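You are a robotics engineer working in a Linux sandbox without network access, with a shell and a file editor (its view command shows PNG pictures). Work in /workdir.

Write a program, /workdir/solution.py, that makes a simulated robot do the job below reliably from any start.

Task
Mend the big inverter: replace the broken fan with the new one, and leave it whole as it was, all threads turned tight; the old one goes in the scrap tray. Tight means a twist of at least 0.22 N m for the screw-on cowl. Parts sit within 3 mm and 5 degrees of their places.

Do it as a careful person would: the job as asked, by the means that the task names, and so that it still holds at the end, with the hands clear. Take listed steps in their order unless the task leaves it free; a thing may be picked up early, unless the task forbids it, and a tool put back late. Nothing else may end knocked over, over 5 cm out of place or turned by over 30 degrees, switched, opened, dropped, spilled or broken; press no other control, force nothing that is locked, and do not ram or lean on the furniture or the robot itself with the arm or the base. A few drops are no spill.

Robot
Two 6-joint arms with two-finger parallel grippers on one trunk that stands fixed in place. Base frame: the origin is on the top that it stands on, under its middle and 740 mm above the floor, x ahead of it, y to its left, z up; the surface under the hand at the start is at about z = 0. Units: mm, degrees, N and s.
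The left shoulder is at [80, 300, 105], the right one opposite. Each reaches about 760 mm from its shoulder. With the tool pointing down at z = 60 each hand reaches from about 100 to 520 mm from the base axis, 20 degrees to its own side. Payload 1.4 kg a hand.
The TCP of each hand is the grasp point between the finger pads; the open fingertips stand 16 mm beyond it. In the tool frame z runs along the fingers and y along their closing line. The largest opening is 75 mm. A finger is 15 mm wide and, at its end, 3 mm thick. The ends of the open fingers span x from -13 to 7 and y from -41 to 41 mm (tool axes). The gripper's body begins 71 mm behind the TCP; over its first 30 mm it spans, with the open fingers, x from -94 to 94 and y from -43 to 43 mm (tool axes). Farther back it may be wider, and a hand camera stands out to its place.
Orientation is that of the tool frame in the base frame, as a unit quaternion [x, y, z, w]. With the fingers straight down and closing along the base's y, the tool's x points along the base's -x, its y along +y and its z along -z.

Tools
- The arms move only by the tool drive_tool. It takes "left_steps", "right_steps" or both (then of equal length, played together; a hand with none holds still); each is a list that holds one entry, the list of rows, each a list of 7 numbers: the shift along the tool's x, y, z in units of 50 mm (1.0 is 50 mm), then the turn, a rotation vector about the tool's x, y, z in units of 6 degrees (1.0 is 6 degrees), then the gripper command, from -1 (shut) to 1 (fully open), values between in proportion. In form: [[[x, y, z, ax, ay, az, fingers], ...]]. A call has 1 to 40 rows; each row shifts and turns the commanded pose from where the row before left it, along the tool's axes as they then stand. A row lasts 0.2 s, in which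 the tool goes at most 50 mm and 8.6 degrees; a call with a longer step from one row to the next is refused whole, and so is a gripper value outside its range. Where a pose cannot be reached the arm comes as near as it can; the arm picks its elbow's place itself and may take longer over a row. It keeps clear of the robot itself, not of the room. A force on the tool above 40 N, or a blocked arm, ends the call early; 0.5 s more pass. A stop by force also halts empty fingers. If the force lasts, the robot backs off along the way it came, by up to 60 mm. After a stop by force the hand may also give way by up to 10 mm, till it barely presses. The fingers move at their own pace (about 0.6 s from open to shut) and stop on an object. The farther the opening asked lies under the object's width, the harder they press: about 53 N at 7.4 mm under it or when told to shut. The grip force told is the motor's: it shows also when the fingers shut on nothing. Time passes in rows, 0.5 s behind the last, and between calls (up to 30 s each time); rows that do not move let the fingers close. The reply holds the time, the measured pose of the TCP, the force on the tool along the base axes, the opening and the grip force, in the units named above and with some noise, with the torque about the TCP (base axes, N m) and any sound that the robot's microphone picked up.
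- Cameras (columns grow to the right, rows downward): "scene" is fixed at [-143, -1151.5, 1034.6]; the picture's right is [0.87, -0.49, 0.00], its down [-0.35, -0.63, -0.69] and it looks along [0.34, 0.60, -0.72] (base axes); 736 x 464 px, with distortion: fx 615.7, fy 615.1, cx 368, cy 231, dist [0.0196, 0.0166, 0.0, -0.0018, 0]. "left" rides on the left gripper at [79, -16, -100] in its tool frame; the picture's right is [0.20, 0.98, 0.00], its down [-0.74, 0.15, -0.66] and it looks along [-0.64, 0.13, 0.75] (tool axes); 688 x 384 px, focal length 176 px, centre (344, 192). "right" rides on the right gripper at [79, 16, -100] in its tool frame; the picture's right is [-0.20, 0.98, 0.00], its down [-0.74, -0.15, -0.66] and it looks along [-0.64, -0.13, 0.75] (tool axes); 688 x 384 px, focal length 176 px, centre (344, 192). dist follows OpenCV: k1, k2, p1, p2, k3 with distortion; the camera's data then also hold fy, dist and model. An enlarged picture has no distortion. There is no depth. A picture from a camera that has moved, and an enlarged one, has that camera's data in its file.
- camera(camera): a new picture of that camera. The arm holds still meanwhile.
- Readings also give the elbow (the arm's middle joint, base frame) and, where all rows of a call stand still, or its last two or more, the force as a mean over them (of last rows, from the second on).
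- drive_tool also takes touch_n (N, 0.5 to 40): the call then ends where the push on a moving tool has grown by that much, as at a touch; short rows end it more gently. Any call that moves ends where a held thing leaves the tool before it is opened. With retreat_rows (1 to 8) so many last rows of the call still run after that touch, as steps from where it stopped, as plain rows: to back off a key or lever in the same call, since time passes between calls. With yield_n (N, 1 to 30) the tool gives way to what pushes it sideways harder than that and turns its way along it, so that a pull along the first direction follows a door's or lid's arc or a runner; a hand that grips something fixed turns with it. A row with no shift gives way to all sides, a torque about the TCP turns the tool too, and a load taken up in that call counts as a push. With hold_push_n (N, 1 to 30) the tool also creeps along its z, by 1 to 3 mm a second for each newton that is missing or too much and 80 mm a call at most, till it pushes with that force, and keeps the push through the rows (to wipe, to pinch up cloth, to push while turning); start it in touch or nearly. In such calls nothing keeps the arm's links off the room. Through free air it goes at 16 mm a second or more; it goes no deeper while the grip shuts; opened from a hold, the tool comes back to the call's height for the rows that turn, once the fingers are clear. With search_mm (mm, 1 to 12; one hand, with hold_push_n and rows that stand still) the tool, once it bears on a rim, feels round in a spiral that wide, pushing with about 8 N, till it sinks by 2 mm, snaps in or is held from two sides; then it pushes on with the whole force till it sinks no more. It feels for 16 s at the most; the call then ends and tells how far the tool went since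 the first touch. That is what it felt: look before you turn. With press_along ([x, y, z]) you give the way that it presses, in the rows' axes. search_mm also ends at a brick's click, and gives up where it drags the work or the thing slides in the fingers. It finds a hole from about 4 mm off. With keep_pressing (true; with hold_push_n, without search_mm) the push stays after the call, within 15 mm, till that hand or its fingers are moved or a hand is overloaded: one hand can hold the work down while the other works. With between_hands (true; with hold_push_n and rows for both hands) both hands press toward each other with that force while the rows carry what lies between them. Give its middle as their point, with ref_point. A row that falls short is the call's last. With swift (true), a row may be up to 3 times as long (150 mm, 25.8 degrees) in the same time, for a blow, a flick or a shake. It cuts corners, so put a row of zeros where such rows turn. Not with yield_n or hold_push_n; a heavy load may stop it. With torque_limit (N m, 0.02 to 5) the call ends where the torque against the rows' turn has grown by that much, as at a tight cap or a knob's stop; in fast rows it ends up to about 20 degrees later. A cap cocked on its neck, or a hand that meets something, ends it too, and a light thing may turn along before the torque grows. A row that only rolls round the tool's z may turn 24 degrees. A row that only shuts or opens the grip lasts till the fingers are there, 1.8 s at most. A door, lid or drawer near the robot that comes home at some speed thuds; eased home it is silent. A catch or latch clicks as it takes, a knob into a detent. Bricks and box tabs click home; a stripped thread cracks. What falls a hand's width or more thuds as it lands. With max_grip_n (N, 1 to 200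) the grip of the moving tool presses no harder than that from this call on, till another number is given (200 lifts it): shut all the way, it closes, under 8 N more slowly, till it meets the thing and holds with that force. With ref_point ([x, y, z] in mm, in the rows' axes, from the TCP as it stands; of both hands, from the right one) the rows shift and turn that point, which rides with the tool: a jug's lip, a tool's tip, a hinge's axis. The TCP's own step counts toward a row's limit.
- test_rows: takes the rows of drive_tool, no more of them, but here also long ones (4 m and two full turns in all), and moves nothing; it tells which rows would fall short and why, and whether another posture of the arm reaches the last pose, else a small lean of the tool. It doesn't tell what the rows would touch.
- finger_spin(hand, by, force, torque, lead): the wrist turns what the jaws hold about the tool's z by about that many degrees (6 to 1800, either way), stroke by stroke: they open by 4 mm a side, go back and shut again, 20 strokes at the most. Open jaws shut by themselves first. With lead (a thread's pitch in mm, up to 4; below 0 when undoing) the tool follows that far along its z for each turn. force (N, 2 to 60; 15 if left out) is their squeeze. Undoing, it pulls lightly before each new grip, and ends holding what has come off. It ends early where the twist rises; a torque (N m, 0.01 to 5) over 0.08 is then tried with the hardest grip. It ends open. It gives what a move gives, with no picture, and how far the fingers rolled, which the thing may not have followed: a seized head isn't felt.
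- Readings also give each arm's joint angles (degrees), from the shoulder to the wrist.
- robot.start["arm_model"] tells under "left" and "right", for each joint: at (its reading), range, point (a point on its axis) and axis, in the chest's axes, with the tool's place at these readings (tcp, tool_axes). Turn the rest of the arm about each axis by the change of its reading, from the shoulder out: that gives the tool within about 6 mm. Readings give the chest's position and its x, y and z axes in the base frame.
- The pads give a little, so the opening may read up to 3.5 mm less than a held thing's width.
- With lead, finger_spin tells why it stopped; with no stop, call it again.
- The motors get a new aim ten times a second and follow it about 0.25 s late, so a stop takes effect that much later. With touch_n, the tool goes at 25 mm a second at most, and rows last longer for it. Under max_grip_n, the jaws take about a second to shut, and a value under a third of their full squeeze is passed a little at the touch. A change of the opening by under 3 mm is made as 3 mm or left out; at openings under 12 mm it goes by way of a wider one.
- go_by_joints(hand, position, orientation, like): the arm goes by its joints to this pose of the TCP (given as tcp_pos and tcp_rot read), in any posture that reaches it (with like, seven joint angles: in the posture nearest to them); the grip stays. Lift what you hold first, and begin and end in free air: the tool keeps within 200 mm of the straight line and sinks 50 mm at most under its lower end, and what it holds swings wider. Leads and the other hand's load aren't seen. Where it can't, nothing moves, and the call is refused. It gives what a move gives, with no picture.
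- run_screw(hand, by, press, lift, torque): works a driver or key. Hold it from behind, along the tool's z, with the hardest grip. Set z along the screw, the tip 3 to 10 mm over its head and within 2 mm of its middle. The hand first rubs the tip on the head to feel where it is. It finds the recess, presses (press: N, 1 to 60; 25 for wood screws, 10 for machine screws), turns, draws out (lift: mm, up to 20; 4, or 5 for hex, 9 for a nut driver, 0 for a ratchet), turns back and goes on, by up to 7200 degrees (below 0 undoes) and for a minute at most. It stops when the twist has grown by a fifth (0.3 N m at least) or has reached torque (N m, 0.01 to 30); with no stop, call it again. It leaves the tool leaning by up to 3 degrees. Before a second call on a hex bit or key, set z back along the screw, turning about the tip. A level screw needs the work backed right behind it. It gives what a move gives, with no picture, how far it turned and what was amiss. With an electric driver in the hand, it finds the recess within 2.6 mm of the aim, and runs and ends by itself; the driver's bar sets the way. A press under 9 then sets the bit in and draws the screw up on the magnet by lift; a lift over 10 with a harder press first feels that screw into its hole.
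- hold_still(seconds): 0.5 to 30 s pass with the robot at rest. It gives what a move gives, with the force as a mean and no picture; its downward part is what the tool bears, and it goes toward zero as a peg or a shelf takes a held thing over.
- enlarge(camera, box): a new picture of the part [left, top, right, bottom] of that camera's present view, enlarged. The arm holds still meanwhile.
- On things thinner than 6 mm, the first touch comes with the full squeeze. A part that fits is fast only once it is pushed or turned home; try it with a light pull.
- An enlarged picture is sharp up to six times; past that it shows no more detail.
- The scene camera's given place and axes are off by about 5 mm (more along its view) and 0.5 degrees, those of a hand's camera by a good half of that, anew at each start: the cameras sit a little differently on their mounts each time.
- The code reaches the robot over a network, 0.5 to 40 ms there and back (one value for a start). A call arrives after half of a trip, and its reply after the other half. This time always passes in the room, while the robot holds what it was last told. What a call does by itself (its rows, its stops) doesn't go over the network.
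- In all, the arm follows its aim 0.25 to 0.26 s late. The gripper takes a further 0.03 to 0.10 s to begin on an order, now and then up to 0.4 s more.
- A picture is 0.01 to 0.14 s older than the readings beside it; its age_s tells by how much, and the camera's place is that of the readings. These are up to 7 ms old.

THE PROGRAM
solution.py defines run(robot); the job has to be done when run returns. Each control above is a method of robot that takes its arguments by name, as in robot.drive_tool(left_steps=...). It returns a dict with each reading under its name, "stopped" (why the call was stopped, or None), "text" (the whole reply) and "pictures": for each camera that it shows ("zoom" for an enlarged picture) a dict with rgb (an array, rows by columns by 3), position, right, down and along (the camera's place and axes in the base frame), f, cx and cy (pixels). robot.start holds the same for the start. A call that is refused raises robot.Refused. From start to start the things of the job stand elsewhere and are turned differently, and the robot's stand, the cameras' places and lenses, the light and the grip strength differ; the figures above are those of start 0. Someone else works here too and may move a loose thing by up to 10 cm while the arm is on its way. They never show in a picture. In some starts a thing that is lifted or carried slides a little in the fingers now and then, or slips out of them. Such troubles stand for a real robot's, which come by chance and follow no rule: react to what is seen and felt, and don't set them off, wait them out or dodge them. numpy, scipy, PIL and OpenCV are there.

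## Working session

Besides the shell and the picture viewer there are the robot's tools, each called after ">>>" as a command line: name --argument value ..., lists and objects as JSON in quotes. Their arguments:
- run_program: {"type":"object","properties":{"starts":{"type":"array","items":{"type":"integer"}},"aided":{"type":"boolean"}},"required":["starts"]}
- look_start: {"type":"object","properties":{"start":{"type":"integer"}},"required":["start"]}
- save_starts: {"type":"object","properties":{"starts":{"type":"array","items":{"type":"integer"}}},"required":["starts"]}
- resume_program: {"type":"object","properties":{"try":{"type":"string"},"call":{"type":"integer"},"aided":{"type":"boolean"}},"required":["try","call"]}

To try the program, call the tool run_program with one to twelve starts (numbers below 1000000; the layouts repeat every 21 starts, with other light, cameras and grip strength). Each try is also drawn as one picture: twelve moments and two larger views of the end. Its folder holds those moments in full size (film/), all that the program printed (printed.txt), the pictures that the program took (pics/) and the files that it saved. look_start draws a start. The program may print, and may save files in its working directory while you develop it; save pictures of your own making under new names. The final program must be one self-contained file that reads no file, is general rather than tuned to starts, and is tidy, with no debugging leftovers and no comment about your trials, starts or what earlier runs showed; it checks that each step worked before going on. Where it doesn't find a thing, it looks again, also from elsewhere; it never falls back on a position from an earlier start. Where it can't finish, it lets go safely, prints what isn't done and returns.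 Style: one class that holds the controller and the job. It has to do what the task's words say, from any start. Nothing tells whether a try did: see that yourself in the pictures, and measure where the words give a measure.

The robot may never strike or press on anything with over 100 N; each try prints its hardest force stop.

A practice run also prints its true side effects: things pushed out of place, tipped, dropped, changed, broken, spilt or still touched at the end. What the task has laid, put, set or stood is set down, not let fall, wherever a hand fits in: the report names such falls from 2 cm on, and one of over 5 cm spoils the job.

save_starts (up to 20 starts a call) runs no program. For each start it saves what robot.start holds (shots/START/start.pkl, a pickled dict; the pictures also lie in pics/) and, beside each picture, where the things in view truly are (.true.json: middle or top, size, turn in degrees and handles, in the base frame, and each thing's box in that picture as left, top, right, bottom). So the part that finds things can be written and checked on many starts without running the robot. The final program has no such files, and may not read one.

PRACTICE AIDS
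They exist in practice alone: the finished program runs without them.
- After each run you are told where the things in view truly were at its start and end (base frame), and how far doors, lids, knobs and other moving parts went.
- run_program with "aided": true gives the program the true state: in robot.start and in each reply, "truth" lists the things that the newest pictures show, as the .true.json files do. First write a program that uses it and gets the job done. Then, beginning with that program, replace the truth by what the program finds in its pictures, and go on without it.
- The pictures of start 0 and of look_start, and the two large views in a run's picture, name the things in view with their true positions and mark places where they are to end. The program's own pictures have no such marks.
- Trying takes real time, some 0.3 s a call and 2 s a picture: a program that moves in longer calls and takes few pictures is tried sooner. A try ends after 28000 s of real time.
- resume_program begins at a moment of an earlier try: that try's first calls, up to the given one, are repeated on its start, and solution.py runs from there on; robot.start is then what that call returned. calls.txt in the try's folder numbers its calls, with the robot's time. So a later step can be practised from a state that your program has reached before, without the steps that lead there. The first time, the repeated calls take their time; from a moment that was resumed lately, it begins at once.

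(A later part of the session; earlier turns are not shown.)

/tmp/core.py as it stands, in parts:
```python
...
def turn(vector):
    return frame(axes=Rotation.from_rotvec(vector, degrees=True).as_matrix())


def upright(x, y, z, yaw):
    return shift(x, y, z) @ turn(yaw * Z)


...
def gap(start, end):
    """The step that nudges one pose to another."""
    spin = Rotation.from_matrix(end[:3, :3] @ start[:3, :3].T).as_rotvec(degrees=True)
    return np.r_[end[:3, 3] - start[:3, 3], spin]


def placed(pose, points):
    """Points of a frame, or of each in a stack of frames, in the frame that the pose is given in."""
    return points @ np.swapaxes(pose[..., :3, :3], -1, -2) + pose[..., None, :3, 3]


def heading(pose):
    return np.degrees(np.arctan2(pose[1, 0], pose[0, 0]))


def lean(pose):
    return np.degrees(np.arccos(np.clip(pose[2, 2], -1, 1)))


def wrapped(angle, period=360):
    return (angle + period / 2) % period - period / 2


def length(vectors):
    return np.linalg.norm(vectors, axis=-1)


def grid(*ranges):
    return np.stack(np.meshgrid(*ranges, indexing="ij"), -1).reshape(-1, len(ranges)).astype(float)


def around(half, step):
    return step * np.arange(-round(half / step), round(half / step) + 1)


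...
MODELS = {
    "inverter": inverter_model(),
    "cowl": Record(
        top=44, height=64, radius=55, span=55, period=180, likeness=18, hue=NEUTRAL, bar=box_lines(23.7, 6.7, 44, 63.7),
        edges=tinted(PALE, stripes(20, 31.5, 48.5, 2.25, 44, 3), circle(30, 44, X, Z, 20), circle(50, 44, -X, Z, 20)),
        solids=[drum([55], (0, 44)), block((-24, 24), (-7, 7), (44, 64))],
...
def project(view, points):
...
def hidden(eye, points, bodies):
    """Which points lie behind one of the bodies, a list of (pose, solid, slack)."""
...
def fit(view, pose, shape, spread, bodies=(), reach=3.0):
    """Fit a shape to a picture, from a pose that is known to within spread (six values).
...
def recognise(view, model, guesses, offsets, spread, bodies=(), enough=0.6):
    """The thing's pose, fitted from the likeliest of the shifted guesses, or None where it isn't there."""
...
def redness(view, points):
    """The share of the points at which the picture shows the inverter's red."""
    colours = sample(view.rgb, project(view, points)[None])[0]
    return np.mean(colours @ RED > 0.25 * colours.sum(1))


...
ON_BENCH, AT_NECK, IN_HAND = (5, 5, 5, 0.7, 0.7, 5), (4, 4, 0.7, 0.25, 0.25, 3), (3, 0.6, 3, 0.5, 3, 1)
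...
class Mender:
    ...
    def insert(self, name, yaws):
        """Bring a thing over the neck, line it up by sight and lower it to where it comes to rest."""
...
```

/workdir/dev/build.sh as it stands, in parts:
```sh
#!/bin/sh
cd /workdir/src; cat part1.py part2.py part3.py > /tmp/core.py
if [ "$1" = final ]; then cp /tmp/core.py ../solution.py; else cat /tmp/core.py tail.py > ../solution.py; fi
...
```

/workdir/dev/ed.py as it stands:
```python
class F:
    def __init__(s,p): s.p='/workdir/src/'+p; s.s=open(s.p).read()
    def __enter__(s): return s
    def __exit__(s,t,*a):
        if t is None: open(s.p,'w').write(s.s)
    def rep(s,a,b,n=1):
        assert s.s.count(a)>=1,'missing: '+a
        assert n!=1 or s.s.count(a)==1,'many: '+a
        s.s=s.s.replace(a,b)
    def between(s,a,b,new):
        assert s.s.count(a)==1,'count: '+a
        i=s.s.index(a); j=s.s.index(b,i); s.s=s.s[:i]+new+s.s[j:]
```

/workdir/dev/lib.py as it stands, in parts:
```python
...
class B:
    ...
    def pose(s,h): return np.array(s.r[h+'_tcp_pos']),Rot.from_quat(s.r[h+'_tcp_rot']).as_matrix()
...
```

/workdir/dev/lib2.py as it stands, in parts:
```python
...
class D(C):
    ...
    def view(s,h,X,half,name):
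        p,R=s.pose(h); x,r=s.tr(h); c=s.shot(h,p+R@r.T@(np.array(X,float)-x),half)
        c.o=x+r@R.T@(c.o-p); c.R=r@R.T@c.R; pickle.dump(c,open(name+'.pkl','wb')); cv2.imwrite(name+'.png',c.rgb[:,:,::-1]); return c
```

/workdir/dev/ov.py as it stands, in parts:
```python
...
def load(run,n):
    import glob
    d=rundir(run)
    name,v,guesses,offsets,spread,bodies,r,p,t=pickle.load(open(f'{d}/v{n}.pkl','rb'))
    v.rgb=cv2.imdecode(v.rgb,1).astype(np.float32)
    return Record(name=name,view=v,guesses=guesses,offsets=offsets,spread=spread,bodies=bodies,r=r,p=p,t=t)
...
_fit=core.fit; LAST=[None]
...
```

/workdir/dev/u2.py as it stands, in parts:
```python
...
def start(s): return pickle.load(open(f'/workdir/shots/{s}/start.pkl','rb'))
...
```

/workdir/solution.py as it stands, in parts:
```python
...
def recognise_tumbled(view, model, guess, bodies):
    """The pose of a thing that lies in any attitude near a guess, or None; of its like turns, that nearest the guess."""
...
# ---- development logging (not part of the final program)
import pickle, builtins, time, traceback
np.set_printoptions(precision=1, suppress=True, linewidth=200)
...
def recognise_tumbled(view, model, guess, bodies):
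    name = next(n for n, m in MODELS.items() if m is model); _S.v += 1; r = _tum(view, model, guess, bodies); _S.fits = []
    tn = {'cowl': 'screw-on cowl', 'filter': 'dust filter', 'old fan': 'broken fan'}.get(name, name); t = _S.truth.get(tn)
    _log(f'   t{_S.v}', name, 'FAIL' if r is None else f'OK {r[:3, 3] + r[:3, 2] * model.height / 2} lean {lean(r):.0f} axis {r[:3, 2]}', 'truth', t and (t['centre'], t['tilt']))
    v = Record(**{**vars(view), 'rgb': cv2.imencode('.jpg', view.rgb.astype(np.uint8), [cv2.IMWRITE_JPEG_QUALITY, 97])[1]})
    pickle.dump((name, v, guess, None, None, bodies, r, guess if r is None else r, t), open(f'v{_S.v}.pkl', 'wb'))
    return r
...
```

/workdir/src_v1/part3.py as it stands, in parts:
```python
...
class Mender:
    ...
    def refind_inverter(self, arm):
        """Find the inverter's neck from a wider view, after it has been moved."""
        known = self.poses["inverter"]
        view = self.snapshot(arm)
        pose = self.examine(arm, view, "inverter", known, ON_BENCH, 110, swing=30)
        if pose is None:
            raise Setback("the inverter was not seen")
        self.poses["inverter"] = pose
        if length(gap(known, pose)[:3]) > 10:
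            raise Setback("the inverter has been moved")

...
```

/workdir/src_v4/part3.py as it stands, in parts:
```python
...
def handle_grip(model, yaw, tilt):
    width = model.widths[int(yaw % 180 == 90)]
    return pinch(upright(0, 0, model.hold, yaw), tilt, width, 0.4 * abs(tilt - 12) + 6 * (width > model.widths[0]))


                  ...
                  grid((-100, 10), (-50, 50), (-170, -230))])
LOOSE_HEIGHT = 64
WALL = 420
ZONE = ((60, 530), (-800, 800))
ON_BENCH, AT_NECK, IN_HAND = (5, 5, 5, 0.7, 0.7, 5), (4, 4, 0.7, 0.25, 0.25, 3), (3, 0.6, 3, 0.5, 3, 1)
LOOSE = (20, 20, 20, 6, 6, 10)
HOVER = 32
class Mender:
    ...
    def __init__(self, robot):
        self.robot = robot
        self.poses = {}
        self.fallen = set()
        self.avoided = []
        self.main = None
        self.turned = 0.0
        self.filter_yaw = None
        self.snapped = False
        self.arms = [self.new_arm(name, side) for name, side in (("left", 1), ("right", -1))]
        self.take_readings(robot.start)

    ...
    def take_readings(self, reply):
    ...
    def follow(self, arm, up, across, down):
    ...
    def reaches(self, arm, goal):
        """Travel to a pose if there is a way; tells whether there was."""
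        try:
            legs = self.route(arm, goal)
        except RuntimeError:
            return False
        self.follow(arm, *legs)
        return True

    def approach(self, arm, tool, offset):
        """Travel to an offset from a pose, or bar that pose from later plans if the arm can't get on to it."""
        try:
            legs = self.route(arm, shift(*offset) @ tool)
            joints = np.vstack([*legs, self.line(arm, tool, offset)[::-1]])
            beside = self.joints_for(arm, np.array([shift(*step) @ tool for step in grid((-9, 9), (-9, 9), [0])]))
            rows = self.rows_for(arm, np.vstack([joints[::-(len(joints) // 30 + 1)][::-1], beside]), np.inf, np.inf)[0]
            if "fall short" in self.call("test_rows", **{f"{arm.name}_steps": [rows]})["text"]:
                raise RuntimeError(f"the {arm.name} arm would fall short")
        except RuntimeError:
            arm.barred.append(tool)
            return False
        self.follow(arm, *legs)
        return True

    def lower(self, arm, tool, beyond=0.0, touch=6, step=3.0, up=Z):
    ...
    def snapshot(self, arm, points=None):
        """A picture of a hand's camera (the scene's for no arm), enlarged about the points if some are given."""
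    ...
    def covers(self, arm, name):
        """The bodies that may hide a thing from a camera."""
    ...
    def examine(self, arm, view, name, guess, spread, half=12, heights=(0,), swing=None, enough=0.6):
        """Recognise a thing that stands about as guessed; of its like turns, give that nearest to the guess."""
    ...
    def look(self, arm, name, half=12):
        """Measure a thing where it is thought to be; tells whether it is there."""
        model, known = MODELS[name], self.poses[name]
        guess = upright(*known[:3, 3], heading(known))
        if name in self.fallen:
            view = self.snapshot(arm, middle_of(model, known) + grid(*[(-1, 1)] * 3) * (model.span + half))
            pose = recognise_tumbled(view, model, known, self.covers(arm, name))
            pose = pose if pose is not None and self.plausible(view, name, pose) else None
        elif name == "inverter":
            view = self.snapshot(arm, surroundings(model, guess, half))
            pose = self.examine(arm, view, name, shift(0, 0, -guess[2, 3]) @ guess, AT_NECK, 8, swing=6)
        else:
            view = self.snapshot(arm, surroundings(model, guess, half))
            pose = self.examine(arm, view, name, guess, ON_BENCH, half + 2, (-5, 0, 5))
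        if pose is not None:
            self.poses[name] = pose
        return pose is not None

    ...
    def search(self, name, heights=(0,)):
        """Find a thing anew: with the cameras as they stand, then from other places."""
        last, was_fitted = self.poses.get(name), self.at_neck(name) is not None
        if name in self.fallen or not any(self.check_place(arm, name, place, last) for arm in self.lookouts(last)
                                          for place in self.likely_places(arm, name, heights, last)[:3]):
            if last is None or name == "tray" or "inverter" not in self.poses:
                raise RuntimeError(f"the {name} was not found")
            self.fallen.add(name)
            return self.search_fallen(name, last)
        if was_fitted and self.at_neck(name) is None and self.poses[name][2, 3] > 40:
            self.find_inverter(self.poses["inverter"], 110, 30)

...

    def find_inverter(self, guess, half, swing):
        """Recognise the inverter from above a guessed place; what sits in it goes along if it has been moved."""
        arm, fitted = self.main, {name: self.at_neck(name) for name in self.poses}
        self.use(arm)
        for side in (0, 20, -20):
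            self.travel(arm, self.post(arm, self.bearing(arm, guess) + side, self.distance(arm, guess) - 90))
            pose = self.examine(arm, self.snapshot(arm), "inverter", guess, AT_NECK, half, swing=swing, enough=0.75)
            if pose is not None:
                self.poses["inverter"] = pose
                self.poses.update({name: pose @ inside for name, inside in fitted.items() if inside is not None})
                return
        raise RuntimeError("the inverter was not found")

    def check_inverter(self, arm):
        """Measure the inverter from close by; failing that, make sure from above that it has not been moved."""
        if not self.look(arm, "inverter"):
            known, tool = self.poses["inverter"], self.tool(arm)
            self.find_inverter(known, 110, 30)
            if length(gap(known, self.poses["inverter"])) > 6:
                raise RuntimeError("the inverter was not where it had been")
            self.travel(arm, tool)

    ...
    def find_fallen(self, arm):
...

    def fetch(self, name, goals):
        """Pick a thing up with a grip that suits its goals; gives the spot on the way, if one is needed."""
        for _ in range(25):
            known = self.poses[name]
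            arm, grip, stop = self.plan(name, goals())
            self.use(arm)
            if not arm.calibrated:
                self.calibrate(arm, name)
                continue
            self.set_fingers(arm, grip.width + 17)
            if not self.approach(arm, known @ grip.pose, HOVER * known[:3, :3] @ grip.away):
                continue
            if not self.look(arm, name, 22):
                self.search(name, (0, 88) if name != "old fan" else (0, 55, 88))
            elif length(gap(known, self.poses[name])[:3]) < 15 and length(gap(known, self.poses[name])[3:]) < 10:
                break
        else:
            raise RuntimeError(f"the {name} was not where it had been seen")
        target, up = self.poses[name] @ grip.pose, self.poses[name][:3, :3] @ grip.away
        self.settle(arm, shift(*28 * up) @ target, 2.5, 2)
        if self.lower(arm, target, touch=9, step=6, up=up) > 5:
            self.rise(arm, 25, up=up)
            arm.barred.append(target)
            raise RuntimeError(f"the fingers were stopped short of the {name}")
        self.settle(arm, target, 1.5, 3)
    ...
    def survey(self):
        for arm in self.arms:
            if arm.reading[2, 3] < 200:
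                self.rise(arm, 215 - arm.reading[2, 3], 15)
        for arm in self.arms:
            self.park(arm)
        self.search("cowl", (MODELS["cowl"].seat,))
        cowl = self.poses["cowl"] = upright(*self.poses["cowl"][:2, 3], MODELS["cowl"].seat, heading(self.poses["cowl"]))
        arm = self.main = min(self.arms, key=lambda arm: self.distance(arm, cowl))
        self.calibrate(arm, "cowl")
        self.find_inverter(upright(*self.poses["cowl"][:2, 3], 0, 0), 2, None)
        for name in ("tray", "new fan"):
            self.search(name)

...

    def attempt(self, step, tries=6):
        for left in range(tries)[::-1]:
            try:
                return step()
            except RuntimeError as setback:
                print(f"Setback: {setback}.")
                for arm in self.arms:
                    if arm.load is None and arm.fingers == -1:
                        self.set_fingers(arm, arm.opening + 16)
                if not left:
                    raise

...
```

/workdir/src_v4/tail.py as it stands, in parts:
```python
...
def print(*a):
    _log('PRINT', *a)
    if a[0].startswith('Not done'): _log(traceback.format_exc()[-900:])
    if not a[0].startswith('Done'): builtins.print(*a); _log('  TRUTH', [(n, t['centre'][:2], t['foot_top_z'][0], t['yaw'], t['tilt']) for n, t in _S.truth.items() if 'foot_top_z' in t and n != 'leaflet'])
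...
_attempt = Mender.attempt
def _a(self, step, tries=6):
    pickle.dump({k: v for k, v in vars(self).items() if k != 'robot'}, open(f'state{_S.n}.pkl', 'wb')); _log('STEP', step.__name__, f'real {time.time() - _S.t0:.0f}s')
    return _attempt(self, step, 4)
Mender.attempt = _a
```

```bash
cd /workdir; cat > dev/inv.py <<'E'
import sys,glob,os; sys.path.insert(0,'/workdir/dev')
os.environ['OMP_NUM_THREADS']='1'
from ov import *
m=MODELS['inverter']; R=[]
for r in (24,25,27,28,29,31):
  for d in sorted(glob.glob(f'/workdir/runs/{r:03d}_start*')):
    run=f'{r}.{d.split("start")[-1]}'
    for l in open(d+'/log.txt'):
        w=l.split()
        if len(w)>3 and w[1][0]=='v' and w[2]=='inverter':
            s=load(run,w[1][1:]); 
            if s.view.focal[0]>200: continue
            row=[]
            for a in (0,90,180,270):
                p=upright(*s.guesses[0][:3,3],s.t['yaw']+a)
                for reach in (3,2): p,share,count=_fit(s.view,p,m,AT_NECK,s.bodies,reach) if 0 else core.fit(s.view,p,m,AT_NECK,s.bodies,reach)
                pts=placed(p,grid(np.arange(-165,80,10),around(70,10),[85])); pts=pts[length(pts[:,:2]-p[:2,3])>52]; px=project(s.view,pts)
                pts=pts[((px>4)&(px<np.array(s.view.rgb.shape[1::-1])-5)).all(1)&~hidden(s.view.pose[:3,3],pts,s.bodies)]
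                row.append((share,count,redness(s.view,pts)))
            row=np.array(row); R.append(row)
            if row[0,0]<0.76 or row[1:,0].max()>0.5: print(run,w[1],row.round(2).tolist())
R=np.array(R); print(len(R)); print('true',np.percentile(R[:,0],[0,5,50],axis=0).round(2)); print('false',np.percentile(R[:,1:].max(1),[50,95,100],axis=0).round(2))
E
python3 dev/inv.py
```

```text
24.23 v8 [[0.95, 41.0, 0.94], [0.76, 35.0, 0.88], [0.25, 14.0, 0.36], [0.23, 15.0, 0.42]]
24.24 v52 [[0.86, 57.0, 0.99], [0.57, 38.0, 0.67], [0.64, 50.0, 0.54], [0.54, 42.0, 0.56]]
24.24 v55 [[0.81, 51.0, 1.0], [0.59, 39.0, 0.61], [0.59, 46.0, 0.58], [0.55, 42.0, 0.57]]
24.24 v58 [[0.96, 65.0, 0.99], [0.62, 42.0, 0.65], [0.69, 55.0, 0.54], [0.52, 40.0, 0.58]]
24.27 v10 [[0.85, 34.0, 0.98], [0.54, 21.0, 0.84], [0.27, 15.0, 0.32], [0.07, 4.0, 0.36]]
24.28 v10 [[0.93, 53.0, 0.92], [0.47, 25.0, 0.34], [0.7, 23.0, 0.97], [0.08, 4.0, 0.32]]
24.31 v7 [[1.0, 55.0, 0.83], [0.29, 14.0, 0.26], [0.8, 24.0, 0.97], [0.35, 21.0, 0.32]]
25.36 v7 [[0.61, 37.0, 0.92], [0.06, 3.0, 0.49], [0.22, 11.0, 0.47], [0.27, 17.0, 0.49]]
25.37 v7 [[0.59, 33.0, 0.88], [0.35, 25.0, 0.43], [0.11, 6.0, 0.63], [0.43, 21.0, 0.57]]
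25.37 v8 [[0.62, 37.0, 0.86], [0.4, 17.0, 0.55], [0.26, 18.0, 0.5], [0.27, 17.0, 0.63]]
25.38 v7 [[0.73, 61.0, 0.9], [0.02, 1.0, 0.42], [0.09, 5.0, 0.41], [0.38, 18.0, 0.64]]
25.39 v7 [[0.94, 59.0, 0.85], [0.18, 7.0, 0.5], [0.55, 24.0, 0.48], [0.3, 23.0, 0.4]]
25.41 v10 [[0.65, 44.0, 0.88], [0.26, 20.0, 0.45], [0.4, 32.0, 0.52], [0.11, 7.0, 0.49]]
25.42 v7 [[0.97, 61.0, 0.93], [0.12, 5.0, 0.75], [0.33, 22.0, 0.45], [0.59, 45.0, 0.51]]
25.43 v7 [[0.7, 57.0, 0.84], [0.06, 3.0, 0.42], [0.48, 43.0, 0.41], [0.31, 16.0, 0.69]]
25.43 v9 [[0.73, 69.0, 0.86], [0.17, 8.0, 0.58], [0.31, 26.0, 0.43], [0.29, 17.0, 0.67]]
25.44 v13 [[0.66, 38.0, 0.85], [0.1, 5.0, 0.45], [0.04, 2.0, 0.52], [0.3, 18.0, 0.6]]
25.44 v14 [[0.59, 35.0, 0.86], [0.21, 11.0, 0.45], [0.12, 8.0, 0.51], [0.32, 18.0, 0.74]]
25.44 v15 [[0.7, 33.0, 0.88], [0.06, 3.0, 0.52], [0.1, 6.0, 0.44], [0.28, 17.0, 0.62]]
25.45 v7 [[0.5, 41.0, 0.87], [0.16, 9.0, 0.45], [0.3, 24.0, 0.54], [0.36, 21.0, 0.69]]
25.45 v8 [[0.66, 39.0, 0.88], [0.39, 32.0, 0.49], [0.37, 24.0, 0.46], [0.24, 15.0, 0.52]]
25.46 v7 [[0.57, 33.0, 0.87], [0.1, 5.0, 0.4], [0.1, 6.0, 0.57], [0.33, 18.0, 0.66]]
25.47 v7 [[0.73, 48.0, 0.89], [0.5, 36.0, 0.44], [0.45, 37.0, 0.42], [0.2, 10.0, 0.6]]
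27.52 v7 [[0.95, 62.0, 0.88], [0.27, 16.0, 0.38], [0.65, 26.0, 0.54], [0.02, 1.0, 0.4]]
27.53 v7 [[0.56, 32.0, 0.86], [0.13, 6.0, 0.49], [0.17, 13.0, 0.44], [0.19, 13.0, 0.41]]
27.54 v8 [[0.71, 42.0, 0.84], [0.13, 7.0, 0.46], [0.2, 11.0, 0.44], [0.53, 38.0, 0.51]]
27.56 v7 [[0.57, 30.0, 0.79], [0.42, 29.0, 0.42], [0.24, 13.0, 0.41], [0.57, 34.0, 0.52]]
27.57 v7 [[0.65, 40.0, 0.86], [0.06, 3.0, 0.46], [0.12, 6.0, 0.47], [0.3, 18.0, 0.51]]
28.52 v7 [[0.94, 61.0, 0.87], [0.45, 35.0, 0.39], [0.61, 25.0, 0.53], [0.31, 24.0, 0.34]]
28.53 v7 [[0.65, 54.0, 0.86], [0.36, 25.0, 0.44], [0.12, 8.0, 0.46], [0.19, 13.0, 0.41]]
28.58 v7 [[0.54, 31.0, 0.87], [0.33, 22.0, 0.46], [0.11, 6.0, 0.61], [0.35, 18.0, 0.57]]
28.59 v7 [[0.62, 34.0, 0.87], [0.51, 36.0, 0.42], [0.12, 7.0, 0.4], [0.38, 19.0, 0.59]]
28.60 v7 [[0.9, 57.0, 0.86], [0.43, 26.0, 0.5], [0.51, 23.0, 0.47], [0.32, 21.0, 0.42]]
28.61 v7 [[0.68, 41.0, 0.9], [0.2, 11.0, 0.42], [0.16, 8.0, 0.46], [0.28, 18.0, 0.48]]
28.62 v7 [[0.57, 46.0, 0.86], [0.1, 5.0, 0.42], [0.33, 23.0, 0.51], [0.16, 10.0, 0.49]]
28.64 v7 [[0.59, 32.0, 0.8], [0.38, 27.0, 0.46], [0.14, 8.0, 0.41], [0.28, 15.0, 0.64]]
28.64 v8 [[0.69, 46.0, 0.82], [0.25, 17.0, 0.48], [0.2, 12.0, 0.42], [0.28, 17.0, 0.7]]
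28.65 v10 [[0.68, 39.0, 0.89], [0.08, 4.0, 0.4], [0.18, 9.0, 0.52], [0.36, 20.0, 0.6]]
28.66 v7 [[0.56, 29.0, 0.9], [0.14, 8.0, 0.47], [0.16, 9.0, 0.53], [0.32, 18.0, 0.67]]
28.67 v7 [[0.62, 36.0, 0.88], [0.1, 5.0, 0.4], [0.13, 7.0, 0.57], [0.32, 17.0, 0.65]]
29.54 v7 [[0.73, 43.0, 0.83], [0.41, 26.0, 0.44], [0.26, 14.0, 0.44], [0.52, 37.0, 0.52]]
29.56 v7 [[0.57, 31.0, 0.8], [0.43, 31.0, 0.42], [0.49, 40.0, 0.42], [0.53, 32.0, 0.51]]
29.57 v7 [[0.56, 35.0, 0.87], [0.14, 7.0, 0.46], [0.19, 10.0, 0.49], [0.37, 22.0, 0.51]]
29.69 v10 [[0.64, 37.0, 0.85], [0.1, 5.0, 0.43], [0.11, 6.0, 0.51], [0.38, 21.0, 0.62]]
29.69 v11 [[0.56, 30.0, 0.86], [0.22, 12.0, 0.47], [0.12, 8.0, 0.49], [0.35, 20.0, 0.61]]
29.69 v12 [[0.65, 30.0, 0.87], [0.06, 3.0, 0.5], [0.26, 21.0, 0.45], [0.26, 16.0, 0.59]]
29.69 v19 [[0.6, 35.0, 0.84], [0.12, 6.0, 0.43], [0.13, 7.0, 0.51], [0.39, 21.0, 0.59]]
29.70 v7 [[0.91, 60.0, 0.86], [0.35, 28.0, 0.34], [0.55, 23.0, 0.46], [0.4, 29.0, 0.37]]
31.74 v7 [[0.58, 31.0, 0.83], [0.15, 7.0, 0.46], [0.4, 34.0, 0.44], [0.31, 22.0, 0.48]]
31.74 v8 [[0.63, 37.0, 0.86], [0.22, 8.0, 0.62], [0.11, 6.0, 0.43], [0.37, 20.0, 0.65]]
64
true [[ 0.5  29.    0.79]
 [ 0.56 30.    0.82]
 [ 0.71 41.5   0.87]]
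false [[ 0.38 22.5   0.62]
 [ 0.68 44.7   0.96]
 [ 0.8  55.    0.98]]
```

```bash
cd /workdir; for d in runs/02[789]_start* runs/031*; do grep -m2 -E "v[0-9]+ inverter" $d/log.txt | head -1 | awk -v d=$(basename $d) '{printf "%s %s %s %s %s %s %s %s %s %s %s\n", d,$2,$4,$5,$6,$7,$8,$9,$10,$11,$(NF-1)}'; done; python3 dev/ov.py 28.58:7 28.66:7 29.56:7 29.69:11
```

```text
027_start52 v7 OK <236.9 -170.9 -0.1 y-162.5 l0.2> 1.00 65 -162.0,
027_start53 v7 OK <401.4 268.3 0.4 y-90.1 l0.2> 0.87 46 -89.0,
027_start54 v8 OK <348.7 -253.9 1.0 y-91.7 l0.1> 0.78 68 -92.0,
027_start55 v10 OK <256.4 -350.4 1.2 y-123.6 l0.2> 1.00 65 -124.0,
027_start56 v7 OK <359.4 -199.9 0.6 y179.2 l0.3> 0.78 60 -91.0,
027_start57 v7 OK <418.1 -344.8 1.5 y-93.7 l0.1> 0.93 81 -94.0,
028_start52 v7 OK <237.0 -169.8 0.1 y-162.3 l0.1> 0.98 64 -162.0,
028_start53 v7 OK <395.5 267.4 0.3 y-90.6 l0.1> 0.84 75 -89.0,
028_start58 v7 OK <364.3 279.3 1.0 y-52.9 l0.1> 0.81 62 -53.0,
028_start59 v7 OK <345.6 -183.8 -0.0 y-111.1 l0.1> 0.81 54 -111.0,
028_start60 v7 OK <266.8 -273.2 0.5 y-132.5 l0.2> 0.98 62 -133.0,
028_start61 v7 OK <365.5 -326.5 1.1 y-94.3 l0.0> 0.91 79 -94.0,
028_start62 v7 OK <362.1 -316.6 0.1 y-91.7 l0.3> 0.81 59 -90.0,
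028_start63 v7 OK <265.4 -353.5 0.9 y-122.9 l0.3> 0.85 58 -123.0,
028_start64 v7 FAIL <316.9 -223.0 0.2 y-109.7 l0.0> 0.72 39 -110.0,
028_start65 v10 OK <360.3 -202.9 1.0 y-58.2 l0.2> 0.80 64 -58.0,
028_start66 v7 OK <311.2 -393.5 0.9 y-74.9 l0.0> 0.76 39 -75.0,
028_start67 v7 OK <349.6 -200.7 0.8 y-50.8 l0.1> 0.84 70 -51.0,
029_start54 v7 OK <354.5 -252.4 1.0 y-91.4 l0.2> 0.95 56 -92.0,
029_start56 v7 OK <354.3 -195.9 0.4 y-91.0 l0.0> 0.84 71 -91.0,
029_start57 v7 OK <418.3 -345.4 1.6 y-93.9 l0.1> 0.79 71 -94.0,
029_start68 v10 OK <321.8 -341.9 0.6 y-136.5 l0.1> 0.87 60 -137.0,
029_start69 v10 FAIL <357.3 -304.8 1.0 y-72.3 l0.2> 0.69 40 -73.0,
029_start70 v7 OK <283.3 -211.1 0.3 y-158.0 l0.1> 0.94 62 -158.0,
031_start74 v7 FAIL <403.8 268.7 1.0 y-89.6 l0.2> 0.70 37 -89.0,
```

View /workdir/pics/a.png

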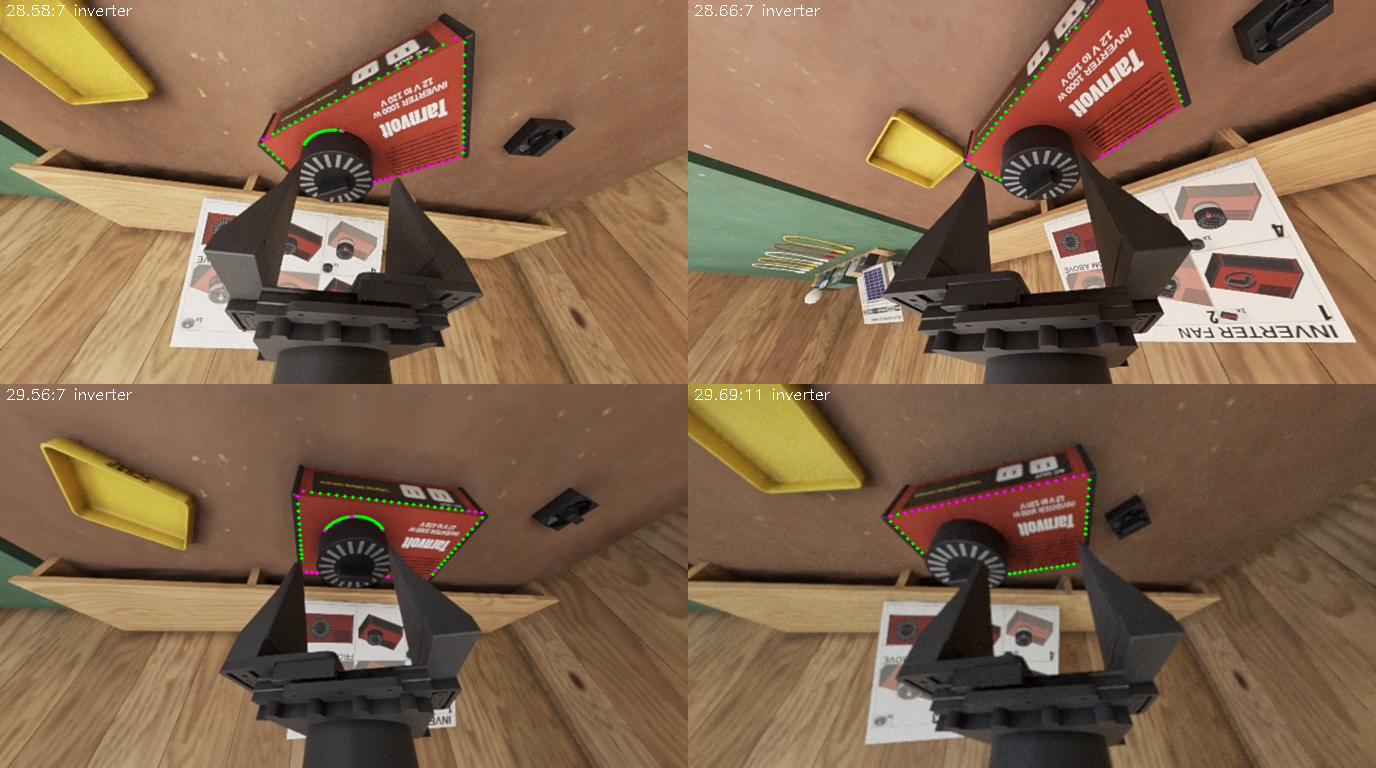

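```bash
cd /workdir; cat > dev/inv.py <<'E'
import sys,glob,os; sys.path.insert(0,'/workdir/dev')
os.environ['OMP_NUM_THREADS']='1'
from ov import *
m=MODELS['inverter']; R=[]
LID = grid(np.arange(-165, 80, 10), around(70, 10), [85])
for r in (24,25,26,27,28,29,31):
  for d in sorted(glob.glob(f'/workdir/runs/{r:03d}_start*')):
    run=f'{r}.{d.split("start")[-1]}'
    for l in open(d+'/log.txt'):
        w=l.split()
        if len(w)>3 and w[1][0]=='v' and w[2]=='inverter':
            s=load(run,w[1][1:]); 
            if s.view.focal[0]>200: continue
            g=upright(*s.guesses[0][:3,3],0)
            red=max((g@turn(y*Z) for y in around(180,5)),key=lambda p:redness(s.view,placed(p,LID)))
            LAST.clear(); p=recognise(s.view,m,[red@turn(a*Z) for a in around(30,190/70)],grid(around(2,2),around(2,2),[0]),AT_NECK,s.bodies,0.0)
            _,share,count=max(LAST[1::2],key=lambda f:f[1]*f[2]/(f[2]+6))
            row=(abs(wrapped(heading(red)-s.t['yaw'])), 99 if p is None else abs(wrapped(heading(p)-s.t['yaw'])),share,count, 0 if p is None else redness(s.view,placed(p,LID))); R.append(row)
            if row[0]>12 or row[1]>1.6 or share<0.6: print(run,w[1],np.round(row,2))
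R=np.array(R); print(len(R)); print(np.percentile(R,[0,5,50,95,100],axis=0).round(2))
E
python3 dev/inv.py
```

```text
24.24 v55 [15.    0.49  0.83 52.    0.29]
24.31 v7 [ 3.    1.64  1.   55.    0.43]
27.53 v7 [ 1.    1.08  0.59 33.    0.51]
28.53 v7 [ 1.    1.6   0.5  34.    0.53]
28.62 v7 [ 5.    1.84  0.59 47.    0.54]
28.64 v7 [ 5.    0.06  0.59 32.    0.4 ]
72
[[0.000e+00 0.000e+00 5.000e-01 2.700e+01 2.600e-01]
 [0.000e+00 6.000e-02 6.000e-01 3.000e+01 3.300e-01]
 [2.000e+00 3.400e-01 8.100e-01 5.550e+01 5.300e-01]
 [5.000e+00 1.280e+00 9.700e-01 7.235e+01 5.900e-01]
 [1.500e+01 1.840e+00 1.000e+00 8.000e+01 6.100e-01]]
```

```bash
cd /workdir; cat > /tmp/e.py <<'E'
import sys; sys.path.insert(0,'/workdir/dev')
from ed import F
with F('part3.py') as f:
    f.rep('''    def find_inverter(self, guess, half, swing):
        """Recognise the inverter from above a guessed place; what sits in it goes along if it has been moved."""
''','''    def find_inverter(self, guess, half, turns=(0,)):
        """Recognise the inverter from above a guessed place; what sits in it goes along if it has been moved."""
''')
    f.rep('''            pose = self.examine(arm, self.snapshot(arm), "inverter", guess, AT_NECK, half, swing=swing, enough=0.75)
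            if pose is not None:
''','''            view = self.snapshot(arm)
            reddest = max((guess @ turn(angle * Z) for angle in turns), key=lambda pose: redness(view, placed(pose, LID)))
            pose = self.examine(arm, view, "inverter", reddest, AT_NECK, half, swing=30, enough=0.52)
            if pose is not None and redness(view, placed(pose, LID)) > 0.2:
''')
    f.rep('self.find_inverter(self.poses["inverter"], 110, 30)','self.find_inverter(self.poses["inverter"], 110)')
    f.rep('self.find_inverter(known, 110, 30)','self.find_inverter(known, 110)')
    f.rep('0, 0), 2, None)','0, 0), 2, range(0, 360, 5))')
    f.rep('LOOSE_HEIGHT = 64\n','LID = grid(range(-165, 80, 10), range(-70, 71, 10), [85])\nLOOSE_HEIGHT = 64\n')
    f.rep('def attempt(self, step, tries=6):','def attempt(self, step, tries=10):')
    f.rep('''        self.fallen = set()
''','''        self.fallen = set()
        self.studied = None
''')
    f.rep('''                    return True
                sights.append(pose)''','''                    self.studied = name
                    return True
                sights.append(pose)''')
    f.rep('''        """Travel to an offset from a pose, or bar that pose from later plans if the arm can't get on to it."""
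        try:''','''        """Travel to an offset from a pose, or bar that pose from later plans if the arm can't get on to it."""
        arm.barred.append(tool)
        try:''')
    f.rep('''            arm.barred.append(tool)
            return False
        self.follow(arm, *legs)
        return True
''','''            return False
        self.follow(arm, *legs)
        arm.barred.pop()
        return True
''')
    f.rep('''            if not self.approach(arm, known @ grip.pose, HOVER * known[:3, :3] @ grip.away):
                continue
            if not self.look(arm, name, 22):
                self.search(name, (0, 88) if name != "old fan" else (0, 55, 88))
            elif length(gap(known, self.poses[name])[:3]) < 15 and length(gap(known, self.poses[name])[3:]) < 10:
                break
''','''            if self.approach(arm, known @ grip.pose, HOVER * known[:3, :3] @ grip.away) and self.confirm(arm, name):
                break
''')
    f.rep('''    def fetch(self, name, goals):''','''    def confirm(self, arm, name):
        """Whether a thing lies about where its grip was planned. One just studied from above is trusted once."""
        known, trusted, self.studied = self.poses[name], self.studied == name and name in self.fallen, None
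        seen = self.look(arm, name, 22)
        step = gap(known, self.poses[name])
        if seen and length(step[:3]) < 15 and length(step[3:]) < 10:
            return True
        if trusted:
            self.poses[name] = known
        elif not seen or name in self.fallen:
            self.search(name, (0, 55, 88) if name == "old fan" else (0, 88))
        return trusted

    def fetch(self, name, goals):''')
with F('tail.py') as f:
    f.rep('def _a(self, step, tries=6):','def _a(self, step, tries=7):')
    f.rep('return _attempt(self, step, 4)','return _attempt(self, step, tries)')
E
python3 /tmp/e.py; dev/build.sh; for d in runs/02[679]_start*; do grep -H -E " t[0-9]+ .* OK .*lean [0-3]?[0-9] " $d/log.txt; done | sed -E 's/runs\/0//; s/_start/./; s/\/log.txt:\[[0-9]+\] +/ /; s/axis \[[^]]*\]//' | cut -c1-120 | head -60
```

```text
26.48 t37 filter OK [ 326.8 -217.1  113.4] lean 8  truth ([329.0, -219.0, 109.0], 9)
26.48 t38 filter OK [ 326.9 -218.4  113.9] lean 8  truth ([329.0, -219.0, 109.0], 9)
26.48 t39 filter OK [ 326.6 -217.   112.6] lean 8  truth ([329.0, -219.0, 109.0], 9)
26.48 t47 old fan OK [ 309.8 -382.   107.9] lean 3  truth ([309.0, -383.0, 107.0], 3)
26.48 t48 old fan OK [ 310.4 -381.6  107.7] lean 3  truth ([309.0, -383.0, 107.0], 3)
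26.48 t49 old fan OK [ 310.4 -382.9  108.3] lean 3  truth ([309.0, -383.0, 107.0], 3)
26.49 t35 filter OK [ 345.5 -217.9  111.2] lean 11  truth ([346.0, -218.0, 110.0], 11)
26.49 t36 filter OK [ 346.  -218.3  114.9] lean 10  truth ([346.0, -218.0, 110.0], 11)
26.49 t37 filter OK [ 347.7 -216.4  111.7] lean 10  truth ([346.0, -218.0, 110.0], 11)
26.50 t20 cowl OK [ 191.9 -149.9  126.5] lean 10  truth ([192.0, -148.0, 127.0], 11)
26.50 t21 cowl OK [ 191.8 -149.5  127.1] lean 11  truth ([192.0, -148.0, 127.0], 11)
26.50 t22 cowl OK [ 192.2 -147.8  126.3] lean 10  truth ([192.0, -148.0, 127.0], 11)
26.51 t37 filter OK [ 379.8 -251.5  112.9] lean 8  truth ([379.0, -252.0, 111.0], 8)
26.51 t38 filter OK [ 380.2 -251.7  112.4] lean 8  truth ([379.0, -252.0, 111.0], 8)
26.51 t39 filter OK [ 380.1 -251.5  112.4] lean 8  truth ([379.0, -252.0, 111.0], 8)
26.51 t47 old fan OK [ 315.2 -129.5  115.8] lean 14  truth ([311.0, -131.0, 114.0], 14)
26.51 t48 old fan OK [ 314.9 -129.   115.6] lean 14  truth ([311.0, -131.0, 114.0], 14)
26.51 t49 old fan OK [ 315.5 -129.6  116.3] lean 14  truth ([311.0, -131.0, 114.0], 14)
26.51 t58 new fan OK [ 315.1 -159.4  119.8] lean 0  truth ([311.0, -160.0, 119.0], 0)
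26.51 t59 new fan OK [ 314.4 -158.2  119. ] lean 1  truth ([311.0, -160.0, 119.0], 0)
26.51 t60 new fan OK [ 315.2 -158.6  119.6] lean 1  truth ([311.0, -160.0, 119.0], 0)
27.52 t26 cowl OK [276.2  38.5  34.8] lean 1  truth ([274.0, 36.0, 32.0], 0)
27.52 t27 cowl OK [275.3  38.3  33.6] lean 1  truth ([274.0, 36.0, 32.0], 0)
27.53 t53 cowl OK [468.4 -15.8  36.2] lean 1  truth ([470.0, -9.0, 32.0], 0)
27.53 t54 cowl OK [468.4 -15.8  37.1] lean 1  truth ([470.0, -9.0, 32.0], 0)
27.53 t95 cowl OK [467.6 -15.4  34.8] lean 1  truth ([470.0, -9.0, 32.0], 0)
27.53 t96 cowl OK [467.6 -14.   36.6] lean 1  truth ([470.0, -9.0, 32.0], 0)
27.54 t22 cowl OK [215.8 161.5  41.1] lean 2  truth ([223.0, 167.0, 32.0], 0)
27.54 t23 cowl OK [216.5 161.8  40.1] lean 1  truth ([223.0, 167.0, 32.0], 0)
27.54 t28 filter OK [ 361.  -399.8   19.9] lean 1  truth ([365.0, -391.0, 17.0], 0)
27.54 t29 filter OK [ 360.2 -399.9   19.9] lean 0  truth ([365.0, -391.0, 17.0], 0)
27.54 t34 old fan OK [242.1  64.7  27.8] lean 2  truth ([247.0, 71.0, 21.0], 0)
27.54 t35 old fan OK [240.2  64.6  27.3] lean 2  truth ([247.0, 71.0, 21.0], 0)
27.57 t53 filter OK [316.6 -26.5  23.5] lean 2  truth ([316.0, -28.0, 17.0], 0)
27.57 t54 filter OK [316.4 -26.8  24.1] lean 3  truth ([316.0, -28.0, 17.0], 0)
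27.57 t67 old fan OK [399.8 -95.5  23. ] lean 1  truth ([168.0, -383.0, 21.0], 0)
27.57 t68 old fan OK [398.8 -94.5  21.8] lean 2  truth ([168.0, -383.0, 21.0], 0)
27.57 t76 old fan OK [399.7 -93.9  21.6] lean 2  truth ([168.0, -383.0, 21.0], 0)
27.57 t77 old fan OK [399.4 -95.6  21.9] lean 2  truth ([168.0, -383.0, 21.0], 0)
27.57 t98 old fan OK [399.9 -93.6  21. ] lean 2  truth ([168.0, -383.0, 21.0], 0)
27.57 t99 old fan OK [399.5 -95.8  22.1] lean 1  truth ([168.0, -383.0, 21.0], 0)
27.57 t100 old fan OK [400.4 -96.3  22.8] lean 0  truth ([168.0, -383.0, 21.0], 0)
27.57 t101 old fan OK [398.6 -95.1  21.7] lean 1  truth ([168.0, -383.0, 21.0], 0)
27.57 t149 old fan OK [400.3 -95.7  22.7] lean 1  truth ([168.0, -383.0, 21.0], 0)
27.57 t150 old fan OK [398.6 -94.5  21.7] lean 1  truth ([168.0, -383.0, 21.0], 0)
27.57 t196 old fan OK [400.6 -96.6  23.1] lean 0  truth ([168.0, -383.0, 21.0], 0)
27.57 t197 old fan OK [398.7 -94.5  21.6] lean 1  truth ([168.0, -383.0, 21.0], 0)
27.57 t226 old fan OK [400.4 -95.4  21.7] lean 1  truth ([168.0, -383.0, 21.0], 0)
27.57 t227 old fan OK [398.7 -94.6  21.7] lean 1  truth ([168.0, -383.0, 21.0], 0)
29.54 t20 cowl OK [ 328.5 -216.3  127. ] lean 16  truth ([333.0, -209.0, 128.0], 12)
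29.54 t21 cowl OK [ 330.1 -216.1  127.2] lean 12  truth ([333.0, -209.0, 128.0], 12)
29.54 t22 cowl OK [ 329.7 -216.2  128.3] lean 12  truth ([333.0, -209.0, 128.0], 12)
29.56 t40 cowl OK [ 440.4 -402.5   49.3] lean 25  truth ([427.0, -397.0, 32.0], 155)
29.56 t42 cowl OK [ 440.8 -402.2   47.3] lean 26  truth ([427.0, -397.0, 32.0], 155)
29.56 t45 cowl OK [ 439.3 -402.8   49.2] lean 25  truth ([427.0, -397.0, 32.0], 155)
29.56 t50 cowl OK [ 443.7 -399.6   47.8] lean 24  truth ([427.0, -397.0, 32.0], 155)
29.56 t52 cowl OK [ 443.3 -401.    46.8] lean 25  truth ([427.0, -397.0, 32.0], 155)
29.56 t57 cowl OK [ 442.3 -400.    48.1] lean 25  truth ([427.0, -397.0, 32.0], 155)
29.56 t60 cowl OK [ 438.8 -400.8   50.5] lean 26  truth ([427.0, -397.0, 32.0], 155)
29.56 t62 cowl OK [ 437.4 -400.6   51.4] lean 24  truth ([427.0, -397.0, 32.0], 155)
```

```bash
cd /workdir; grep -E " t[0-9]+ " runs/029_start70/log.txt | sed -E 's/axis \[[^]]*\]//' | cut -c1-120 | head -24; cat > dev/rf.py <<'E'
import sys,glob,os; sys.path.insert(0,'/workdir/dev')
os.environ['OMP_NUM_THREADS']='1'
from ov import *
from multiprocessing import Pool
cv2.setNumThreads(1)
def job(a):
    run,n=a; s=load(run,n); m=MODELS[s.name]; p=s.r
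    if p is None or lean(p)>35 or not s.t: return
    c=np.array(s.t['centre']); e=lambda p: length(p[:3,3]+p[:3,2]*m.height/2-c)
    if e(p)>60: return
    step=190/m.radius
    q=recognise(s.view,m,[p@turn(a*Z) for a in np.arange(0,m.likeness,step)],grid(around(16,2),around(16,2),(-10,0,10)),(5,5,5,3,3,5),s.bodies,0.7)
    return f"{run}:{n} {s.name} t{s.t['tilt']} e{e(p):.0f} l{lean(p):.0f} -> "+('none' if q is None else f'e{e(q):.0f} l{lean(q):.0f}')
jobs=[]
for r in (26,27,29):
  for d in sorted(glob.glob(f'/workdir/runs/{r:03d}_start*')):
    run=f'{r}.{d.split("start")[-1]}'
    for l in open(d+'/log.txt'):
        w=l.split()
        if len(w)>3 and w[1][0]=='t' and w[1][1:].isdigit() and 'OK' in w: jobs.append((run,w[1][1:]))
with Pool(2) as P: print(' | '.join(r for r in P.map(job,jobs) if r))
E
python3 dev/rf.py
```

```text
[130]         t20 cowl OK [ 359.2 -141.5  122.7] lean 7  truth ([357.0, -143.0, 124.0], 7)
[133]         t21 cowl OK [ 359.2 -141.9  124.1] lean 7  truth ([357.0, -143.0, 124.0], 7)
[138]      t22 cowl OK [ 359.1 -143.1  123.6] lean 7  truth ([357.0, -143.0, 124.0], 7)
[153]         t23 cowl OK [ 365.  -140.3  117.2] lean 0  truth ([363.0, -142.0, 117.0], 0)
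[156]         t24 cowl OK [ 364.7 -140.4  117.2] lean 0  truth ([363.0, -142.0, 117.0], 0)
[161]      t25 cowl OK [ 364.7 -140.7  116.5] lean 0  truth ([363.0, -142.0, 117.0], 0)
[225]         t33 filter OK [ 280.7 -211.   107.6] lean 0  truth ([282.0, -213.0, 102.0], 0)
[228]         t34 filter OK [ 278.4 -218.6  116.8] lean 5  truth ([282.0, -213.0, 102.0], 0)
[232]         t35 filter OK [ 274.3 -205.8  121.1] lean 1  truth ([282.0, -213.0, 102.0], 0)
[235]         t36 filter OK [ 280.8 -211.8  107.5] lean 0  truth ([282.0, -213.0, 102.0], 0)
[241]      t37 filter OK [ 273.3 -211.8  117.1] lean 0  truth ([282.0, -213.0, 102.0], 0)
[255]      t38 filter OK [ 274.1 -211.7  116. ] lean 0  truth ([282.0, -213.0, 102.0], 0)
[259]      t39 filter OK [ 274.3 -211.6  115.7] lean 0  truth ([282.0, -213.0, 102.0], 0)
[263]      t40 filter OK [ 274.1 -211.6  116.1] lean 0  truth ([282.0, -213.0, 102.0], 0)
[277]      t41 filter OK [ 272.7 -211.9  117.9] lean 0  truth ([282.0, -213.0, 102.0], 0)
26.48:37 filter t9 e5 l8 -> e2 l9 | 26.48:38 filter t9 e5 l8 -> e3 l9 | 26.48:39 filter t9 e5 l8 -> e2 l9 | 26.48:47 old fan t3 e2 l3 -> e2 l2 | 26.48:48 old fan t3 e2 l3 -> e2 l3 | 26.48:49 old fan t3 e2 l3 -> none | 26.49:35 filter t11 e1 l11 -> e1 l11 | 26.49:36 filter t11 e5 l10 -> e2 l10 | 26.49:37 filter t11 e3 l10 -> e3 l10 | 26.50:20 cowl t11 e2 l10 -> e2 l11 | 26.50:21 cowl t11 e1 l11 -> e2 l11 | 26.50:22 cowl t11 e1 l10 -> e1 l10 | 26.51:37 filter t8 e2 l8 -> e2 l8 | 26.51:38 filter t8 e2 l8 -> e2 l8 | 26.51:39 filter t8 e2 l8 -> e2 l8 | 26.51:47 old fan t14 e5 l14 -> e5 l14 | 26.51:48 old fan t14 e5 l14 -> e5 l13 | 26.51:49 old fan t14 e5 l14 -> e5 l13 | 26.51:58 new fan t0 e4 l0 -> e5 l1 | 26.51:59 new fan t0 e4 l1 -> e4 l1 | 26.51:60 new fan t0 e5 l1 -> e5 l0 | 27.52:26 cowl t0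 e4 l1 -> e5 l1 | 27.52:27 cowl t0 e3 l1 -> e4 l1 | 27.53:53 cowl t0 e8 l1 -> e9 l1 | 27.53:54 cowl t0 e9 l1 -> e9 l1 | 27.53:95 cowl t0 e7 l1 -> e8 l1 | 27.53:96 cowl t0 e7 l1 -> e8 l1 | 27.54:22 cowl t0 e13 l2 -> e14 l1 | 27.54:23 cowl t0 e12 l1 -> e13 l1 | 27.54:28 filter t0 e10 l1 -> e10 l1 | 27.54:29 filter t0 e10 l0 -> e10 l1 | 27.54:34 old fan t0 e10 l2 -> e10 l2 | 27.54:35 old fan t0 e11 l2 -> e11 l1 | 27.57:53 filter t0 e7 l2 -> e5 l2 | 27.57:54 filter t0 e7 l3 -> e5 l2 | 29.54:20 cowl t12 e9 l16 -> e9 l12 | 29.54:21 cowl t12 e8 l12 -> e9 l12 | 29.54:22 cowl t12 e8 l12 -> e8 l12 | 29.56:40 cowl t155 e23 l25 -> none | 29.56:42 cowl t155 e21 l26 -> none | 29.56:45 cowl t155 e22 l25 -> none | 29.56:50 cowl t155 e23 l24 -> none | 29.56:52 cowl t155 e22 l25 -> none | 29.56:57 cowl t155 e22 l25 -> none | 29.56:60 cowl t155 e22 l26 -> none | 29.56:62 cowl t155 e22 l24 -> none | 29.56:64 cowl t155 e22 l25 -> none | 29.57:23 cowl t13 e8 l25 -> e5 l13 | 29.57:24 cowl t13 e6 l13 -> e5 l13 | 29.57:25 cowl t13 e6 l12 -> e6 l12 | 29.57:26 cowl t13 e6 l12 -> e5 l12 | 29.57:40 old fan t0 e4 l1 -> e4 l0 | 29.57:41 old fan t0 e4 l1 -> e4 l1 | 29.57:42 old fan t0 e4 l0 -> e4 l0 | 29.57:51 new fan t16 e5 l16 -> e5 l16 | 29.57:52 new fan t16 e4 l16 -> e4 l16 | 29.57:53 new fan t16 e5 l16 -> e5 l16 | 29.57:54 new fan t0 e5 l0 -> e5 l0 | 29.57:55 new fan t0 e5 l1 -> e5 l1 | 29.57:56 new fan t0 e5 l0 -> e5 l0 | 29.68:22 cowl t10 e4 l10 -> e2 l10 | 29.68:23 cowl t10 e2 l10 -> e2 l10 | 29.68:24 cowl t10 e2 l10 -> e2 l10 | 29.69:34 cowl t0 e6 l0 -> e6 l1 | 29.69:35 cowl t0 e7 l1 -> e7 l1 | 29.69:40 filter t11 e6 l11 -> e2 l11 | 29.69:41 filter t11 e2 l13 -> e2 l11 | 29.69:42 filter t11 e4 l11 -> e2 l11 | 29.69:43 filter t11 e3 l12 -> e2 l11 | 29.69:66 new fan t0 e5 l1 -> e5 l1 | 29.69:67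 new fan t0 e6 l1 -> e6 l1 | 29.70:20 cowl t7 e3 l7 -> e2 l7 | 29.70:21 cowl t7 e2 l7 -> e2 l7 | 29.70:22 cowl t7 e2 l7 -> e2 l7 | 29.70:23 cowl t0 e3 l0 -> e3 l0 | 29.70:24 cowl t0 e2 l0 -> e2 l0 | 29.70:25 cowl t0 e2 l0 -> e2 l0 | 29.70:33 filter t0 e6 l0 -> e3 l0 | 29.70:34 filter t0 e16 l5 -> e2 l0 | 29.70:35 filter t0 e22 l1 -> e2 l0 | 29.70:36 filter t0 e6 l0 -> e3 l0 | 29.70:37 filter t0 e17 l0 -> e3 l0 | 29.70:38 filter t0 e16 l0 -> e3 l0 | 29.70:39 filter t0 e16 l0 -> e3 l0 | 29.70:40 filter t0 e16 l0 -> e3 l0 | 29.70:41 filter t0 e18 l0 -> e3 l0
```

```bash
cd /workdir; cat > /tmp/e.py <<'E'
import sys; sys.path.insert(0,'/workdir/dev')
from ed import F
with F('part3.py') as f:
    f.rep('''            pose = recognise_tumbled(view, model, known, self.covers(arm, name))
''','''            pose = recognise_tumbled(view, model, known, self.covers(arm, name))
            if pose is not None and lean(pose) < 35:
                pose = self.examine(arm, view, name, pose, ASLANT, 16, (-10, 0, 10), enough=0.66)
''')
    f.rep('LOOSE = (20, 20, 20, 6, 6, 10)','LOOSE, ASLANT = (20, 20, 20, 6, 6, 10), (5, 5, 5, 3, 3, 5)')
E
python3 /tmp/e.py; dev/build.sh; cat > src/resume.py <<'E'


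# ---- development: go on from a pickled state at a resumed moment
def run(robot):
    m = object.__new__(Mender)
    vars(m).update(pickle.load(open(STATE, 'rb'))); m.robot = robot; _S.me = m; m.studied = None
    now = dict(robot.start); robot.start['pictures'] = pickle.load(open(FIRST, 'rb'))['pictures']
    m.take_readings(now)
    for arm in m.arms:
        arm.command = arm.reading; arm.fingers = -1.0 if arm.opening < 5 else min(arm.opening / 37.5 - 1, 1)
    SETUP(m)
E
cat src/resume.py >> solution.py; cat >> solution.py <<'E'
STATE, FIRST = '/workdir/runs/031_start74/state218.pkl', '/workdir/shots/74/start.pkl'
def SETUP(m):
    m.poses['cowl'] = upright(383, 70, 0, -119); m.poses['filter'] = upright(230, 368, 0, -60); arm = m.main
    arm.load, arm.held = 'old fan', np.linalg.inv(handle_grip(MODELS['old fan'], 90, 10).pose)
    try: m.find_fallen(arm)
    except RuntimeError as e: print(f'Setback {e}')
    m.attempt(m.scrap_old_fan, 5)
E
sed -i "s/^import pickle, builtins/import __main__; __main__.Record = Record\nimport pickle, builtins/" solution.py; python3 -c "
import pickle;print(pickle.load(open('/workdir/runs/031_start74/state218.pkl','rb')).keys())"
```

```text
dict_keys(['poses', 'fallen', 'avoided', 'main', 'turned', 'filter_yaw', 'snapped', 'arms'])
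```

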